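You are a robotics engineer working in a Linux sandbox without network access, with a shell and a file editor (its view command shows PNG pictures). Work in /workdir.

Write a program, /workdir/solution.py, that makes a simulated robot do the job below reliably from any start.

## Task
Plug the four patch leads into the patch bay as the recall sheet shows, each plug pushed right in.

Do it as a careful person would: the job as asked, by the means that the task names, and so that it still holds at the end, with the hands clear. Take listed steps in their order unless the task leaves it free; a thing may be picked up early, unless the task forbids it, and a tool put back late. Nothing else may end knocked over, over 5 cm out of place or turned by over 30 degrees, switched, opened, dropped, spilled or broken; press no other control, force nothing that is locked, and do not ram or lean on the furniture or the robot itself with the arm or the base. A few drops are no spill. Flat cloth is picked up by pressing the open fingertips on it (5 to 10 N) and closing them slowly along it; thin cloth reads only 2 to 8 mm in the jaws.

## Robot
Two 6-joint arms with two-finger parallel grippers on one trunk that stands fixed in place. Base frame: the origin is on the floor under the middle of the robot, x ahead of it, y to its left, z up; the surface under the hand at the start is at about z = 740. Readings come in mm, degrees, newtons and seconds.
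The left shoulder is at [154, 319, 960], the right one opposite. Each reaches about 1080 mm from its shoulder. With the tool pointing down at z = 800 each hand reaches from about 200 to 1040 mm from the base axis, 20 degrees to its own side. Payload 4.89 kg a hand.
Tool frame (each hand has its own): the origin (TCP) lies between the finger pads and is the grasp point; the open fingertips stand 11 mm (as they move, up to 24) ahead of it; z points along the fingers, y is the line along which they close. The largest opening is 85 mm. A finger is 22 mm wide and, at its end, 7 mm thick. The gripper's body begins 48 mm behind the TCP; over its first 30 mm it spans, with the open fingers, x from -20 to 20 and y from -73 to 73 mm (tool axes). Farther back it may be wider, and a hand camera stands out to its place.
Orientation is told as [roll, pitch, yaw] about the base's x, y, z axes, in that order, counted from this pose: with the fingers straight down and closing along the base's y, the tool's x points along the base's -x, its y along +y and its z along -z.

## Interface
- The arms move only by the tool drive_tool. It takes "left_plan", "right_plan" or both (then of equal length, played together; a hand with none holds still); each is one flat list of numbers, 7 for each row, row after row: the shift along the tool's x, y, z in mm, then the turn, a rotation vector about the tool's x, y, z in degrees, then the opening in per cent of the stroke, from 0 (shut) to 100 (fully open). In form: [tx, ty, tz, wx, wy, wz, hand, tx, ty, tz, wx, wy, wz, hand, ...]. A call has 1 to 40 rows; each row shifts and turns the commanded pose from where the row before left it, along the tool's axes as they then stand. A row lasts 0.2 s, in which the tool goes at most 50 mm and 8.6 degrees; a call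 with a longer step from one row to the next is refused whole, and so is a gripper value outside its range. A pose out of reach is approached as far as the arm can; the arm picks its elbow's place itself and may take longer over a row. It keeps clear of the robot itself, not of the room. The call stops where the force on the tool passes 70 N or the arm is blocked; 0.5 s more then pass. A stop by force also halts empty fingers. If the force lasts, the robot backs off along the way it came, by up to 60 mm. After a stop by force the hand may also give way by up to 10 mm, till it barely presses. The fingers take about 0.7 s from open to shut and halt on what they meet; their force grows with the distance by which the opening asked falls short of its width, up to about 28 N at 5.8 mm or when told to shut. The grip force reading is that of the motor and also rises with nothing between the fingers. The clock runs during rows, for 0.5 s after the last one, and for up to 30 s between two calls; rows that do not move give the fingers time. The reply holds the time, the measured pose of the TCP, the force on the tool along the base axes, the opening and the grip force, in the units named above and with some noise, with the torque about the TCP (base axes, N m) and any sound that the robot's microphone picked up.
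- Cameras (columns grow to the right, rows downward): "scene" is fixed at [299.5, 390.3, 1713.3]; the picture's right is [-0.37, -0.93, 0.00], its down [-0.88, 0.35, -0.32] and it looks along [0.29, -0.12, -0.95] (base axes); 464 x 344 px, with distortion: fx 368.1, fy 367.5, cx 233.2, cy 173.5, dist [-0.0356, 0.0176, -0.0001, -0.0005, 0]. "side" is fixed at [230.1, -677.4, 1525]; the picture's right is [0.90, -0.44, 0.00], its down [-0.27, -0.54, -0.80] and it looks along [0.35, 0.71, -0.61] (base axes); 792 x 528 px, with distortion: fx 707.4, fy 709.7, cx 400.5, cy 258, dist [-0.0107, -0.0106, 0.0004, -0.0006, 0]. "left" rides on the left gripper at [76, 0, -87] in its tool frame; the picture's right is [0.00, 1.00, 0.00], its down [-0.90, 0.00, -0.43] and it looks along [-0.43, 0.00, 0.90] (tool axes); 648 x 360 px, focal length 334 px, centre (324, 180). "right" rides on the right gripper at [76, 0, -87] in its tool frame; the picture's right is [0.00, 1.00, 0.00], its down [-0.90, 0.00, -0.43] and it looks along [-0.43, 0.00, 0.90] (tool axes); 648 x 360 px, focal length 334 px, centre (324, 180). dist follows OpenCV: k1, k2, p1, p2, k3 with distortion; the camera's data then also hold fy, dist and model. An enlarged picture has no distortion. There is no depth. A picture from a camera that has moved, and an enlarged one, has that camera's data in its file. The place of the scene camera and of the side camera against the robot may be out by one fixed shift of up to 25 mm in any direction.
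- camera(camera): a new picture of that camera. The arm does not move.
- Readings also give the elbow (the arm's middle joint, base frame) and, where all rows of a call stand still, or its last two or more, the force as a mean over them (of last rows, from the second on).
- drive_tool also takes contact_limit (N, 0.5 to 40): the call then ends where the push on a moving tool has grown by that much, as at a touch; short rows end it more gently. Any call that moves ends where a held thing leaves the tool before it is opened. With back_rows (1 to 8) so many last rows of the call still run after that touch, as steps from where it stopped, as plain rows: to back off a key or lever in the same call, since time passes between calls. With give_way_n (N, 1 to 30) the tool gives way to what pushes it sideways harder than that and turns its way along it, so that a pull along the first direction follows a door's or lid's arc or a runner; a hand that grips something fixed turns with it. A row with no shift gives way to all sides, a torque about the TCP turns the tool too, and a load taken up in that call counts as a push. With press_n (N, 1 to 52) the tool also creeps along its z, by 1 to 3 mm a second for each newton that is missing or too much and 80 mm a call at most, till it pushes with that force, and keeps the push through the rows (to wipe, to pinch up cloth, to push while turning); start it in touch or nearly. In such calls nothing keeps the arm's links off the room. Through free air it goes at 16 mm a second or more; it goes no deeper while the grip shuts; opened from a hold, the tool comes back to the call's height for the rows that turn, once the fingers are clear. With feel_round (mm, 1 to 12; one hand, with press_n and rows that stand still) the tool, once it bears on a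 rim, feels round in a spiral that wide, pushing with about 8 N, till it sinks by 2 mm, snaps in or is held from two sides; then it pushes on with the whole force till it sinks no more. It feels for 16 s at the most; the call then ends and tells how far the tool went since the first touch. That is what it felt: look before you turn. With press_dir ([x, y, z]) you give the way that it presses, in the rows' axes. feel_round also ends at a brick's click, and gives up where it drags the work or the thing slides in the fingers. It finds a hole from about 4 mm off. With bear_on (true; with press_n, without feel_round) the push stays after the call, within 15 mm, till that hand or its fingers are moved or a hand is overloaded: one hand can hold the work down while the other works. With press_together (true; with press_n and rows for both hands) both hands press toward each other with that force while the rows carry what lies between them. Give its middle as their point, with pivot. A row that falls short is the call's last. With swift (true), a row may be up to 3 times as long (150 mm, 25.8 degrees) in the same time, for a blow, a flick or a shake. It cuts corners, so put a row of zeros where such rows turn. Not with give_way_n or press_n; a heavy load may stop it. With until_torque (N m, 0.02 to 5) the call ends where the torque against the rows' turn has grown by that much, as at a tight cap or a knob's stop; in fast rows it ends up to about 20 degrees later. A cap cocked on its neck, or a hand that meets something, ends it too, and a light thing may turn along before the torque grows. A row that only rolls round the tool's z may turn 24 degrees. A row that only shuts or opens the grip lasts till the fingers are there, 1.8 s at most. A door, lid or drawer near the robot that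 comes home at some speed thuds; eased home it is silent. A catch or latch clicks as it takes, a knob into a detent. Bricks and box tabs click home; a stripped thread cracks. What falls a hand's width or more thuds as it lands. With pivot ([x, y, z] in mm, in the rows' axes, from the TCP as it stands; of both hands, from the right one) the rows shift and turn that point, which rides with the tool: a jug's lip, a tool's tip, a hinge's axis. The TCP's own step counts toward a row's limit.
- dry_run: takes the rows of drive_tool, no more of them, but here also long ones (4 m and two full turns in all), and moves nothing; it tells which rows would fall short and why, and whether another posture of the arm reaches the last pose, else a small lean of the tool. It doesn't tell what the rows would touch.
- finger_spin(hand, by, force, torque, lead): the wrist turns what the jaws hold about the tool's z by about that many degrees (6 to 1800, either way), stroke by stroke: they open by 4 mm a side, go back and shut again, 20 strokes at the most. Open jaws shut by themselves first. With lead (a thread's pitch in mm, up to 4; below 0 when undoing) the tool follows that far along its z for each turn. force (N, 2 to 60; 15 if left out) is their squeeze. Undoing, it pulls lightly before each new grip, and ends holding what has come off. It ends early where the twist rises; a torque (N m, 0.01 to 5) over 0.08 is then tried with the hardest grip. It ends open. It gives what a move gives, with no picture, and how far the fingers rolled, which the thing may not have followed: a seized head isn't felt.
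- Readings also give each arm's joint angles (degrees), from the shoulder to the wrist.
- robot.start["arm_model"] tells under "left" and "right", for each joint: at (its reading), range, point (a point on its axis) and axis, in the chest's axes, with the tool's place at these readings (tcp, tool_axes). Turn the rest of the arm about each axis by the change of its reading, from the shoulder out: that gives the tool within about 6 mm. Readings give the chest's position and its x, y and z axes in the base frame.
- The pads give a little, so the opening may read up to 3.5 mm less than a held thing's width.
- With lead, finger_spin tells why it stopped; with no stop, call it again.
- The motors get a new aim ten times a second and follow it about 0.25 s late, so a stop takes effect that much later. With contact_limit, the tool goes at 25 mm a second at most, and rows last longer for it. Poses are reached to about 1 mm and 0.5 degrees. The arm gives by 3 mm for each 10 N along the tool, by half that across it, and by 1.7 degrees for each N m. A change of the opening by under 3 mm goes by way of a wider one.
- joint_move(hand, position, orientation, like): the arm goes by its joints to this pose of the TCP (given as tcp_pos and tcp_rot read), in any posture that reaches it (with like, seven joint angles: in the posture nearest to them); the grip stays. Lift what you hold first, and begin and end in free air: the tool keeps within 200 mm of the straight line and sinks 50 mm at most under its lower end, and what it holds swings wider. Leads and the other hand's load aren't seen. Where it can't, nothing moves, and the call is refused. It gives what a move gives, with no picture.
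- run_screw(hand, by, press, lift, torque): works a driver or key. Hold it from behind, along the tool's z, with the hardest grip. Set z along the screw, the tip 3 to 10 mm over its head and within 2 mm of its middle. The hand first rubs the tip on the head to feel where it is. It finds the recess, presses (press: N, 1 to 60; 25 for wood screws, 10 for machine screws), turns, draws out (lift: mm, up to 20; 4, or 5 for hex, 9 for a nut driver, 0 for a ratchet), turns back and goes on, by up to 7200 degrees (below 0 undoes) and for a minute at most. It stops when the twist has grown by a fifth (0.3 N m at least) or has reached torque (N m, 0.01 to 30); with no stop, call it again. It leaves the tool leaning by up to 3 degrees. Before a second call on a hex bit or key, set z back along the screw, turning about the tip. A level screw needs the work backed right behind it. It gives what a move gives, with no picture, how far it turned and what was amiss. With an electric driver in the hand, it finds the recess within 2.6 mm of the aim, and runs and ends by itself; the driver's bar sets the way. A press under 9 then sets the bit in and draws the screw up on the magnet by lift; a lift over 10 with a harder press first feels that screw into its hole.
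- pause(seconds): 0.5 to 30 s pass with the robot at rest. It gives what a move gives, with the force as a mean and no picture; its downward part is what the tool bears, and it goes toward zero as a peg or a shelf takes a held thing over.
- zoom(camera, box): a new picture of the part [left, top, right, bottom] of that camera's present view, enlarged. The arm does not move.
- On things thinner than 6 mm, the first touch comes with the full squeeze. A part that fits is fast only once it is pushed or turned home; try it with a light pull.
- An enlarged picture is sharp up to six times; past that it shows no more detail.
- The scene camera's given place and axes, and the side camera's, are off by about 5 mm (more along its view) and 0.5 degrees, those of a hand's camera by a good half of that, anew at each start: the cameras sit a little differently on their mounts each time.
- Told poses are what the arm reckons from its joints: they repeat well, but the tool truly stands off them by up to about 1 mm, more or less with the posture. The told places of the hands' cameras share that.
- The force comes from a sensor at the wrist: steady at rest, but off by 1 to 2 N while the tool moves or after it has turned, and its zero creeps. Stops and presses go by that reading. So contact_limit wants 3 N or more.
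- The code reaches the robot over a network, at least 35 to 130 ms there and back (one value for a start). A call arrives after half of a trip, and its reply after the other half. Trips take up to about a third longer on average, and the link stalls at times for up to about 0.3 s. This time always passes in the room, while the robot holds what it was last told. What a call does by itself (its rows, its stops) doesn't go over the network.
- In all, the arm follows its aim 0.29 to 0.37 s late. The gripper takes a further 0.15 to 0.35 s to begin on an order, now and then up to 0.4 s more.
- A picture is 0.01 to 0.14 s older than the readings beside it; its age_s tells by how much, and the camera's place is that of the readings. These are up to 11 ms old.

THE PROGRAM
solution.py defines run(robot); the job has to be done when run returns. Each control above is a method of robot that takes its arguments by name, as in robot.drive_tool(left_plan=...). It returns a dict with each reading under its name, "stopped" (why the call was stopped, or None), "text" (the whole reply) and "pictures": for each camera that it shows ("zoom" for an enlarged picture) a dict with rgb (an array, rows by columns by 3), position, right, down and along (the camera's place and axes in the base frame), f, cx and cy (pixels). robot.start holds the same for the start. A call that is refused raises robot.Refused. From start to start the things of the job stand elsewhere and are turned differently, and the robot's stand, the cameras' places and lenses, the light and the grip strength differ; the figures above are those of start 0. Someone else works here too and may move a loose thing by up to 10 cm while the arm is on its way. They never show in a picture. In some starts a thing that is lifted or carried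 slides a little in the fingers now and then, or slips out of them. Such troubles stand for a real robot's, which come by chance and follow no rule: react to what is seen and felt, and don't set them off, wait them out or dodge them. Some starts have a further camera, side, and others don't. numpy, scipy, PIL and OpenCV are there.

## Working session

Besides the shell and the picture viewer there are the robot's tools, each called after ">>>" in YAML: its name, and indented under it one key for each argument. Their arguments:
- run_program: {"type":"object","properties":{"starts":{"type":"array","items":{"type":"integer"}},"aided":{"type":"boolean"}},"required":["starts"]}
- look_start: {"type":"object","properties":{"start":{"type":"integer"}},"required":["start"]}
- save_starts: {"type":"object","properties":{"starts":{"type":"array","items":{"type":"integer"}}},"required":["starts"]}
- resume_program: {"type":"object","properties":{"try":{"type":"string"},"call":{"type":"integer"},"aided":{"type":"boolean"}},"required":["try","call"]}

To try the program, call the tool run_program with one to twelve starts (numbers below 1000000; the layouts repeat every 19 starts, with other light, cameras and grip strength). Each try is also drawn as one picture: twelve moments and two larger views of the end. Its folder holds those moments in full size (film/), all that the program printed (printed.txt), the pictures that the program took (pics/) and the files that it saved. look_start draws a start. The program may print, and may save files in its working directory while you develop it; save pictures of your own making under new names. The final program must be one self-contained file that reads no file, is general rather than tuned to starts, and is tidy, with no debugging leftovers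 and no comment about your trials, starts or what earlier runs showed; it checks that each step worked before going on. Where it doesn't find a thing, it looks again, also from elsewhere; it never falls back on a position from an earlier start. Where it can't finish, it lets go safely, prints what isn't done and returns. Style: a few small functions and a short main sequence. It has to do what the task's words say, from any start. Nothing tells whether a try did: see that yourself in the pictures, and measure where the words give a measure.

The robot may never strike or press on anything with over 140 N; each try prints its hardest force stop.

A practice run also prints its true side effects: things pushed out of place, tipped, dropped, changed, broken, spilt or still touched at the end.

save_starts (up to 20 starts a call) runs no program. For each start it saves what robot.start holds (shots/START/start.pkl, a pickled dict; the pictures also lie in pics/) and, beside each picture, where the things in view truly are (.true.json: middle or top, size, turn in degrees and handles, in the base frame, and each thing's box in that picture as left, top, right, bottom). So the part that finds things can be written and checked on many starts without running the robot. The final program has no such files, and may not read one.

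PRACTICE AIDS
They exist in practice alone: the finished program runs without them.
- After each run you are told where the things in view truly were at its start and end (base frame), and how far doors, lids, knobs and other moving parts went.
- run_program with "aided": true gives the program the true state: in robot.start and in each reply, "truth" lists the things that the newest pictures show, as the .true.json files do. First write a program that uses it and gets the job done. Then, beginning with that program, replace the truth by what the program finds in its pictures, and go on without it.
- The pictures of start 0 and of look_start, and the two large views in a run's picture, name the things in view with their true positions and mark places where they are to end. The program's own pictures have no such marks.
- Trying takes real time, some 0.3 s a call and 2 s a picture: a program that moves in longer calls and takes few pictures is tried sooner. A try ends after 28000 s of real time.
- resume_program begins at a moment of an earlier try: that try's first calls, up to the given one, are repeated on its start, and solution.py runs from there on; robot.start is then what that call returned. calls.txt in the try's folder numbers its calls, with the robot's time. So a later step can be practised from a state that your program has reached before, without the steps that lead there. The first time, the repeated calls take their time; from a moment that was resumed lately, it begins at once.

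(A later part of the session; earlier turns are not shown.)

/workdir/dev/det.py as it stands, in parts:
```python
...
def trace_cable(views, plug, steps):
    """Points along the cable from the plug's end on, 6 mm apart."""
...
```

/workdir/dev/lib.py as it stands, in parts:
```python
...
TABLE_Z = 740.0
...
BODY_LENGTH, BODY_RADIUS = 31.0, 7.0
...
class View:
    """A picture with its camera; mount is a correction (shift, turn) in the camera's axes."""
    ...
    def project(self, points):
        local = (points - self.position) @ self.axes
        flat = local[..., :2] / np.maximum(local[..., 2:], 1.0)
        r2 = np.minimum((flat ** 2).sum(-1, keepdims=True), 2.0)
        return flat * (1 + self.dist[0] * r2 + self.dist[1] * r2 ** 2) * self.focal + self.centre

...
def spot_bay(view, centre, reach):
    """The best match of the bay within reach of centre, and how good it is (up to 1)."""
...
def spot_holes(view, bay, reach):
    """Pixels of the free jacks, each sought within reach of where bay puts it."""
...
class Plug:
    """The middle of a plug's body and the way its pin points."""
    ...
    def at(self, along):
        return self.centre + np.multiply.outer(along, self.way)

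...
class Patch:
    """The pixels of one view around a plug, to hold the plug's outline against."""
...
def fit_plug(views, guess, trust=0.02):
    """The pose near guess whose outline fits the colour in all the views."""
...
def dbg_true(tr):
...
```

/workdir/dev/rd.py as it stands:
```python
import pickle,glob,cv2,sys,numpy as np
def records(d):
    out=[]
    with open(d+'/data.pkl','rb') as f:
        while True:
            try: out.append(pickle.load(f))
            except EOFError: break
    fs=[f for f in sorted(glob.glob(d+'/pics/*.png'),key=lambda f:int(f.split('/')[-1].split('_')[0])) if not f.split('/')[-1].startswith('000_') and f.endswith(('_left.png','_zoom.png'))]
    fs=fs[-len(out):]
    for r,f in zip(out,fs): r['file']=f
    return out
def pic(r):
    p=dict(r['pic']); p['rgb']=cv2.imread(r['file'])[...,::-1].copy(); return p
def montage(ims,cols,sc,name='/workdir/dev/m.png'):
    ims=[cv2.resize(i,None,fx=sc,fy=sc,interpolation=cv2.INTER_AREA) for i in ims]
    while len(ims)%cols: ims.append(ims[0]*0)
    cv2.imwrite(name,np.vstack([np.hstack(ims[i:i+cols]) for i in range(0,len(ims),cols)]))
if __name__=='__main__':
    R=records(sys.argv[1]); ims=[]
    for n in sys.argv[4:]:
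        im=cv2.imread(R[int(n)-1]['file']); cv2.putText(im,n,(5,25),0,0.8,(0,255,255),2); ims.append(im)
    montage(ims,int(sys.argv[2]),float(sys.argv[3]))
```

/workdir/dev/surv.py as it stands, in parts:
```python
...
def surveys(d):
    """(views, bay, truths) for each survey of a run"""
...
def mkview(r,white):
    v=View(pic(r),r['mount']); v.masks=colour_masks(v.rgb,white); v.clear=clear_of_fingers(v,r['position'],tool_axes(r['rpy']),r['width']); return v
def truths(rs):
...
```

```bash
cd /workdir/dev; cat > t12.py <<'E'
from surv import *; from det import *
import time
ims=[]
for d,n in (('009_start13',5),('009_start13',12),('009_start13',31),('009_start2',33),('009_start9',33)):
    R,bay,white,S=surveys('../runs/'+d)
    rs=R[n-1:n+3]; V=[mkview(r,white) for r in rs]; T=truths(rs)
    T=[fit_plug(V,t) for t in T if t.quality>0 and t.centre[2]<795]
    T=[t for i,t in enumerate(T) if t.colour not in [u.colour for u in T[:i]]]
    t0=time.time(); P=[trace_cable(V,t,42) for t in T]; print(time.time()-t0)
    for t,p in zip(T,P): print(d,n,t.colour,p[::4,2].round())
    for v in (V[0],V[2]):
        im=cv2.resize(v.rgb[...,::-1],None,fx=2,fy=2)
        for p in P:
            for k,q in enumerate(v.project(p)): cv2.circle(im,tuple(int(x) for x in q*2+.5),2,(255,255,255) if k%10 else (255,0,255),-1)
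        ims.append(im[60:560,250:950])
montage(ims,4,0.56)
E
python3 t12.py
```

```text
1.1873886585235596
009_start13 5 red [745. 746. 741. 742. 740. 744. 748. 748. 742. 740. 741.]
009_start13 5 yellow [750. 749. 746. 744. 743. 741. 747. 745. 742. 743. 745.]
009_start13 5 blue [747. 746. 745. 742. 742. 742. 747. 749. 740. 743. 742.]
009_start13 5 green [747. 744. 744. 743. 743. 742. 742. 742. 750. 752. 742.]
1.2360565662384033
009_start13 12 red [745. 744. 743. 740. 743. 742. 747. 748. 742. 742. 742.]
009_start13 12 yellow [749. 748. 744. 742. 743. 744. 745. 744. 741. 741. 742.]
009_start13 12 blue [754. 760. 768. 777. 789. 802. 816. 832. 842. 842. 846.]
009_start13 12 green [774. 786. 798. 814. 824. 839. 857. 870. 867. 847. 826.]
1.304004192352295
009_start13 31 red [747. 741. 742. 743. 741. 744. 747. 748. 743. 742. 742.]
009_start13 31 yellow [789. 806. 824. 844. 861. 878. 895. 912. 921. 911. 889.]
009_start13 31 blue [749. 749. 753. 756. 763. 770. 783. 800. 808. 809. 811.]
009_start13 31 green [796. 805. 821. 835. 856. 866. 863. 880. 903. 920. 919.]
0.701418399810791
009_start2 33 red [746. 743. 741. 741. 740. 741. 741. 742. 741. 740. 742.]
009_start2 33 yellow [776. 790. 805. 821. 836. 856. 878. 892. 905. 920. 937.]
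009_start2 33 green [794. 813. 831. 851. 871. 892. 914. 932. 937. 927. 910.]
0.5586915016174316
009_start9 33 red [745. 744. 741. 741. 742. 740. 744. 746. 741. 746. 767.]
009_start9 33 yellow [776. 791. 808. 815. 805. 785. 776. 781. 782. 770. 752.]
```

View /workdir/dev/m.png

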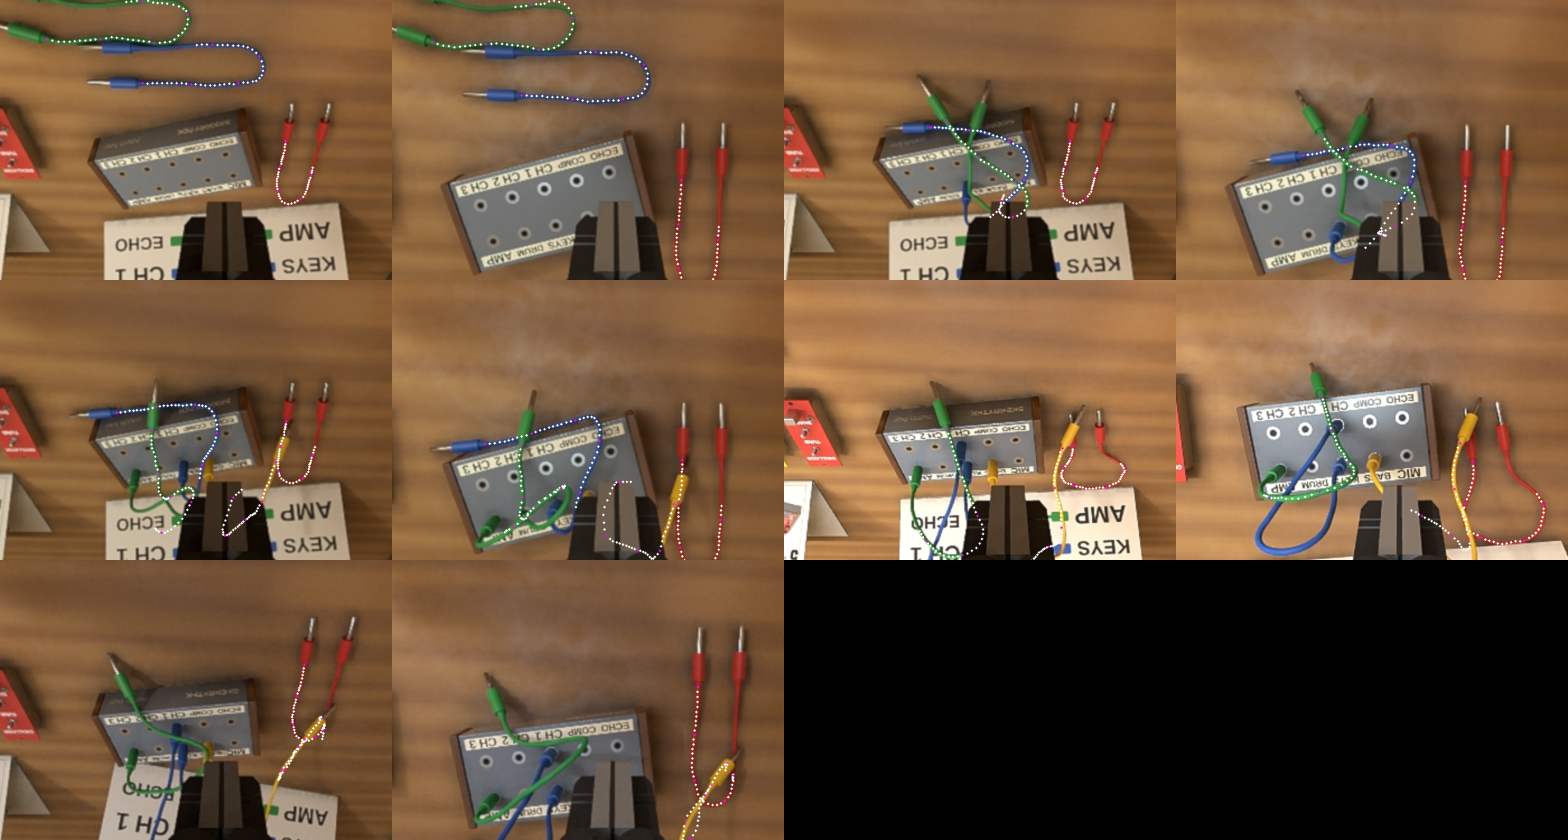

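```bash
cd /workdir/dev; for d in 009_start2 009_start9 009_start13; do grep -h "^insert\|^holes" ../runs/$d/log.txt | sed 's/array//g; s/back.*//' | paste - - | cut -c1-200 | head -8| awk '{print}' | sed 's/ \+/ /g; s/[][()]//g'; done | python3 -c "
import sys,re
for l in sys.stdin:
    j=l.split('\t')[0][7:].strip(); H=re.findall(r\"'([A-Z 0-9]+)': *(-?[\d.]+) *, *(-?[\d.]+)\",l)
    print(j,len(H),[(a,b) for n,a,b in H if n==j], 'max',max([max(abs(float(a)),abs(float(b))) for n,a,b in H]+[0]),end=' | ')
"
cat > t13.py <<'E'
from surv import *
import time
for d in ('009_start13','009_start9','009_start2'):
    R,bay,white,S=surveys('../runs/'+d)
    for ns in S[::2]+S[-1:]:
        rs=[R[n-1] for n in ns]; V=[View(pic(r),r['mount']) for r in rs]
        tb=[t for r in rs for t in r['truth'] if t['name']=='patch bay'][0]; out=''; t0=time.time()
        for v in V:
            b,sc=spot_bay(v,bay.origin,130); H=spot_holes(v,b,5)
            out+=f' | {sc:.2f} {np.round(b.origin[:2]-tb["centre"][:2])} {b.yaw-tb["yaw"]-90:.0f} h{len(H)}'
        print(d[4:],ns[0],out,round(time.time()-t0))
E
echo; python3 t13.py
```

```text
KEYS 8 [('0.6', '0.3')] max 0.9 | CH 1 8 [('0.7', '0.9')] max 0.9 | AMP 4 [('0.2', '0.1')] max 0.5 | BASS 7 [('0.7', '0.4')] max 1.5 | CH 3 5 [('0.7', '1.1')] max 1.1 | MIC 3 [('0.1', '1.1')] max 2.3 | COMP 4 [('1.5', '0.9')] max 1.5 | ECHO 2 [('1.5', '0.7')] max 1.5 | KEYS 8 [('0.5', '0.3')] max 0.6 | CH 1 7 [('0.', '-0.6')] max 0.6 | AMP 4 [('0.6', '0.')] max 0.8 | BASS 7 [('0.7', '0.2')] max 1.3 | CH 3 5 [('0.5', '0.1')] max 0.5 | MIC 3 [('0.4', '0.1')] max 2.6 | COMP 3 [('0.9', '-0.2')] max 1.0 | ECHO 2 [('-0.1', '0.3')] max 0.3 | KEYS 7 [('0.', '-0.6')] max 1.6 | AMP 6 [('0.5', '-0.5')] max 2.8 | BASS 6 [('-0.4', '-0.8')] max 1.2 | CH 3 6 [('0.2',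 '-0.3')] max 0.9 | MIC 6 [('-0.2', '-0.7')] max 1.6 | MIC 0 [] max 0 | MIC 0 [] max 0 | COMP 0 [] max 0 | 
start13 5  | 0.80 [1. 1.] 0 h10 | 0.85 [1. 1.] 0 h10 | 0.68 [1. 1.] 0 h8 | 0.83 [1. 1.] 0 h10 2
start13 19  | 0.64 [1. 1.] 0 h8 | 0.64 [1. 1.] 0 h8 | 0.59 [1. 1.] 0 h5 | 0.69 [1. 1.] 0 h6 2
start13 31  | 0.60 [1. 1.] 0 h7 | 0.71 [1. 1.] 0 h7 | 0.57 [1. 1.] 0 h5 | 0.61 [1. 1.] 0 h5 2
start13 43  | 0.54 [1. 3.] 0 h6 | 0.60 [1. 1.] 0 h6 | 0.49 [1. 1.] 0 h4 | 0.59 [1. 3.] 0 h5 2
start13 57  | 0.43 [1. 1.] 0 h4 | 0.48 [-1.  1.] 0 h5 | 0.43 [1. 1.] 0 h2 | 0.46 [0. 3.] 0 h3 2
start13 71  | 0.37 [-1.  3.] -1 h3 | 0.43 [0. 1.] -1 h4 | 0.41 [0. 1.] -1 h4 | 0.47 [1. 4.] -1 h6 2
start13 71  | 0.37 [-1.  3.] -1 h3 | 0.43 [0. 1.] -1 h4 | 0.41 [0. 1.] -1 h4 | 0.47 [1. 4.] -1 h6 2
start9 5  | 0.77 [-3. -1.] -1 h10 | 0.81 [-3. -3.] -1 h10 | 0.65 [-3. -1.] 2 h8 | 0.82 [-3. -1.] -1 h10 2
start9 19  | 0.65 [-3. -1.] -1 h8 | 0.74 [-3. -1.] -1 h8 | 0.58 [-3. -1.] 2 h5 | 0.72 [-3. -1.] -1 h8 2
start9 33  | 0.58 [-5. -1.] -1 h6 | 0.67 [-3. -1.] -1 h4 | 0.56 [-3. -1.] 2 h3 | 0.63 [-3. -1.] -1 h6 2
start9 47  | 0.42 [-5. -1.] -1 h4 | 0.49 [-3. -1.] -1 h3 | 0.43 [-3. -1.] -1 h3 | 0.51 [-3.  1.] -1 h2 2
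start9 61  | 0.40 [-5.  1.] -1 h2 | 0.50 [-3. -3.] -1 h2 | 0.40 [-3. -1.] -1 h2 | 0.48 [-3.  1.] -1 h1 2
start9 61  | 0.40 [-5.  1.] -1 h2 | 0.50 [-3. -3.] -1 h2 | 0.40 [-3. -1.] -1 h2 | 0.48 [-3.  1.] -1 h1 2
start2 5  | 0.72 [-1. -0.] -1 h10 | 0.77 [-1. -0.] -1 h10 | 0.73 [0. 0.] -1 h10 | 0.75 [-1. -0.] -1 h10 2
start2 19  | 0.63 [-1. -0.] -1 h8 | 0.69 [-1. -0.] -1 h8 | 0.65 [-1. -0.] -1 h8 | 0.66 [-1. -0.] -1 h8 2
start2 33  | 0.54 [-3. -0.] -1 h6 | 0.61 [-1. -0.] -1 h6 | 0.56 [-1. -0.] -1 h6 | 0.59 [-1. -0.] -1 h6 2
start2 47  | 0.43 [-3. -0.] -1 h4 | 0.49 [-1. -0.] -1 h4 | 0.37 [-1. -0.] -1 h3 | 0.50 [-1. -0.] -1 h3 2
start2 61  | 0.39 [-4.  2.] -1 h2 | 0.46 [-1. -0.] -1 h2 | 0.37 [-1. -0.] -1 h0 | 0.42 [-2.  2.] -1 h2 2
start2 61  | 0.39 [-4.  2.] -1 h2 | 0.46 [-1. -0.] -1 h2 | 0.37 [-1. -0.] -1 h0 | 0.42 [-2.  2.] -1 h2 2
```

```bash
cd /workdir/dev; grep -A14 "pressed.*False" ../runs/009_start9/log.txt | cut -c1-150 | head -30; cat > t14.py <<'E'
from surv import *
import lib
def fit2(views, guess, W, trust=0.02):
    patches = [Patch(view, guess) for view in views]
    across = np.linalg.svd(guess.way[None])[2][1:]
    posed = lambda x: Plug(guess.colour, guess.centre + x[:3], guess.way + x[3:] @ across / 15)
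    def misfit(x):
        plug = posed(x)
        sunk = np.maximum(TABLE_Z + BODY_RADIUS - 1.5 - plug.at([-15, 15])[:, 2], 0)
        tip=plug.at(44.5)[2]-TABLE_Z-1.2
        return np.concatenate([patch.misfit(plug) for patch in patches] + [2 * sunk, trust * x,[W*tip]])
    return posed(least_squares(misfit, np.zeros(5), x_scale=5.0, max_nfev=20, ftol=1e-3).x)
rows=[]
for d in ('009_start13','009_start9','009_start2'):
    R,bay,white,S=surveys('../runs/'+d)
    for ns in S[:8]:
        rs=[R[n-1] for n in ns]; V=[mkview(r,white) for r in rs]; T=truths(rs)
        for t in T:
            if t.quality>0 and abs(t.at(44.5)[2]-741)<3 and t.way[2]<-.2:
                near=dbg_true(R[ns[-1]]['truth']); c=mkview(R[ns[-1]],white)
                if not any(np.linalg.norm(p.centre-t.centre)<2 for p in near) or np.linalg.norm(c.position-t.centre)>220: continue
                P=[fit_plug(V+[c],t),fit_plug(V+[c,c,c],t)]+[fit2(V+[c,c],t,W) for W in (1,3)]
                rows.append([np.degrees(np.arcsin(p.way[2])-np.arcsin(t.way[2])) for p in P]+[p.centre[2]-t.centre[2] for p in P]+[t.at(44.5)[2]])
rows=np.array(rows); print(rows); print(np.sqrt((rows**2).mean(0)))
E
python3 t14.py
```

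```text
pressed [-2.2  0.6  3.1] False true <red [ 2.4 -0.  21.1] [82. -0. 57.] q-1.00>
   . 313.3 l [809.2 174.6 822. ] [ -2.5 -56.9  11.8] F [ 0.6  0.4 -0.8] w 24.4 0.0 []  
   . 315.3 l [715.8 162.3 874. ] [ -1.5 -55.6  11.5] F [ 0.4 -0.4 -1.3] w 24.8 0.1 []  
travel 0 54.7
   . 317.4 l [781.6 171.2 897. ] [  0.  -39.9   6.8] F [ 0.7  0.  -0.5] w 24.4 0.0 []  
   . 320.7 l [819.3 174.8 850.7] [  0.1 -39.9   6.8] F [-0.5 -0.2  0.4] w 24.4 0.1 ['contact_limit']  
   . 322.4 l [819.5 175.1 851.9] [  0.2 -40.1   6.7] F [0.  1.3 2.3] w 7.9 36.6 []  
   . 325.4 l [819.7 175.1 847. ] [  0.  -41.    6.9] F [-2.5  2.3 25.1] w 7.9 37.4 ['press_n', 'press_dir']  ['heard: snap']
   . 327.7 l [819.6 175.2 847. ] [  0.  -41.    6.9] F [ 0.  -0.1  0.1] w 24.8 0.1 []  
   . 329.8 l [750.3 166.6 918.1] [  0.  -39.9   6.9] F [-0.2  0.1  0. ] w 24.8 0.1 []  
travel 0 113.0
   . 332.4 l [ 560.9  201.8 1083.9] [ -0.1 -22.1   0.1] F [ 0.5  0.  -0.5] w 0.0 29.9 []  
   picture 54
travel 0 8.4
   . 334.7 l [ 702.7   47.  1138.1] [20.1  0.3 -0.1] F [-0.6  0.1  0.1] w 0.0 30.2 []  
[[ -0.7  -1.1  -1.1  -1.2   0.4   0.2   0.2   0.2 741.8]
 [  1.2  -0.1  -1.2  -2.1   2.2   2.2   1.9   1.8 740.6]
 [ -0.8  -1.5  -1.3  -1.4   1.2   1.2   1.2   1.2 740.8]
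 [  3.5   1.5  -0.3  -1.2  -0.1  -0.   -0.8  -0.8 742.8]
 [ -2.5  -2.4  -0.5  -0.1  -0.    0.1   0.2   0.3 740.9]
 [ -1.4  -1.8  -2.3  -2.7   0.9   0.8   0.7   0.6 742.4]
 [ -2.9  -1.3  -1.2  -1.1   0.2   0.6   0.6   0.6 741.3]
 [  3.5   2.7   1.5   0.9   0.2   0.3  -0.1  -0.2 740.8]
 [ -1.   -1.2  -0.6  -0.2  -0.1  -0.3  -0.1  -0.2 741.5]
 [ -0.1  -0.9  -1.1  -1.5   1.4   1.4   1.3   1.2 740.8]]
[  2.1   1.6   1.2   1.4   1.    1.    0.9   0.9 741.4]
```

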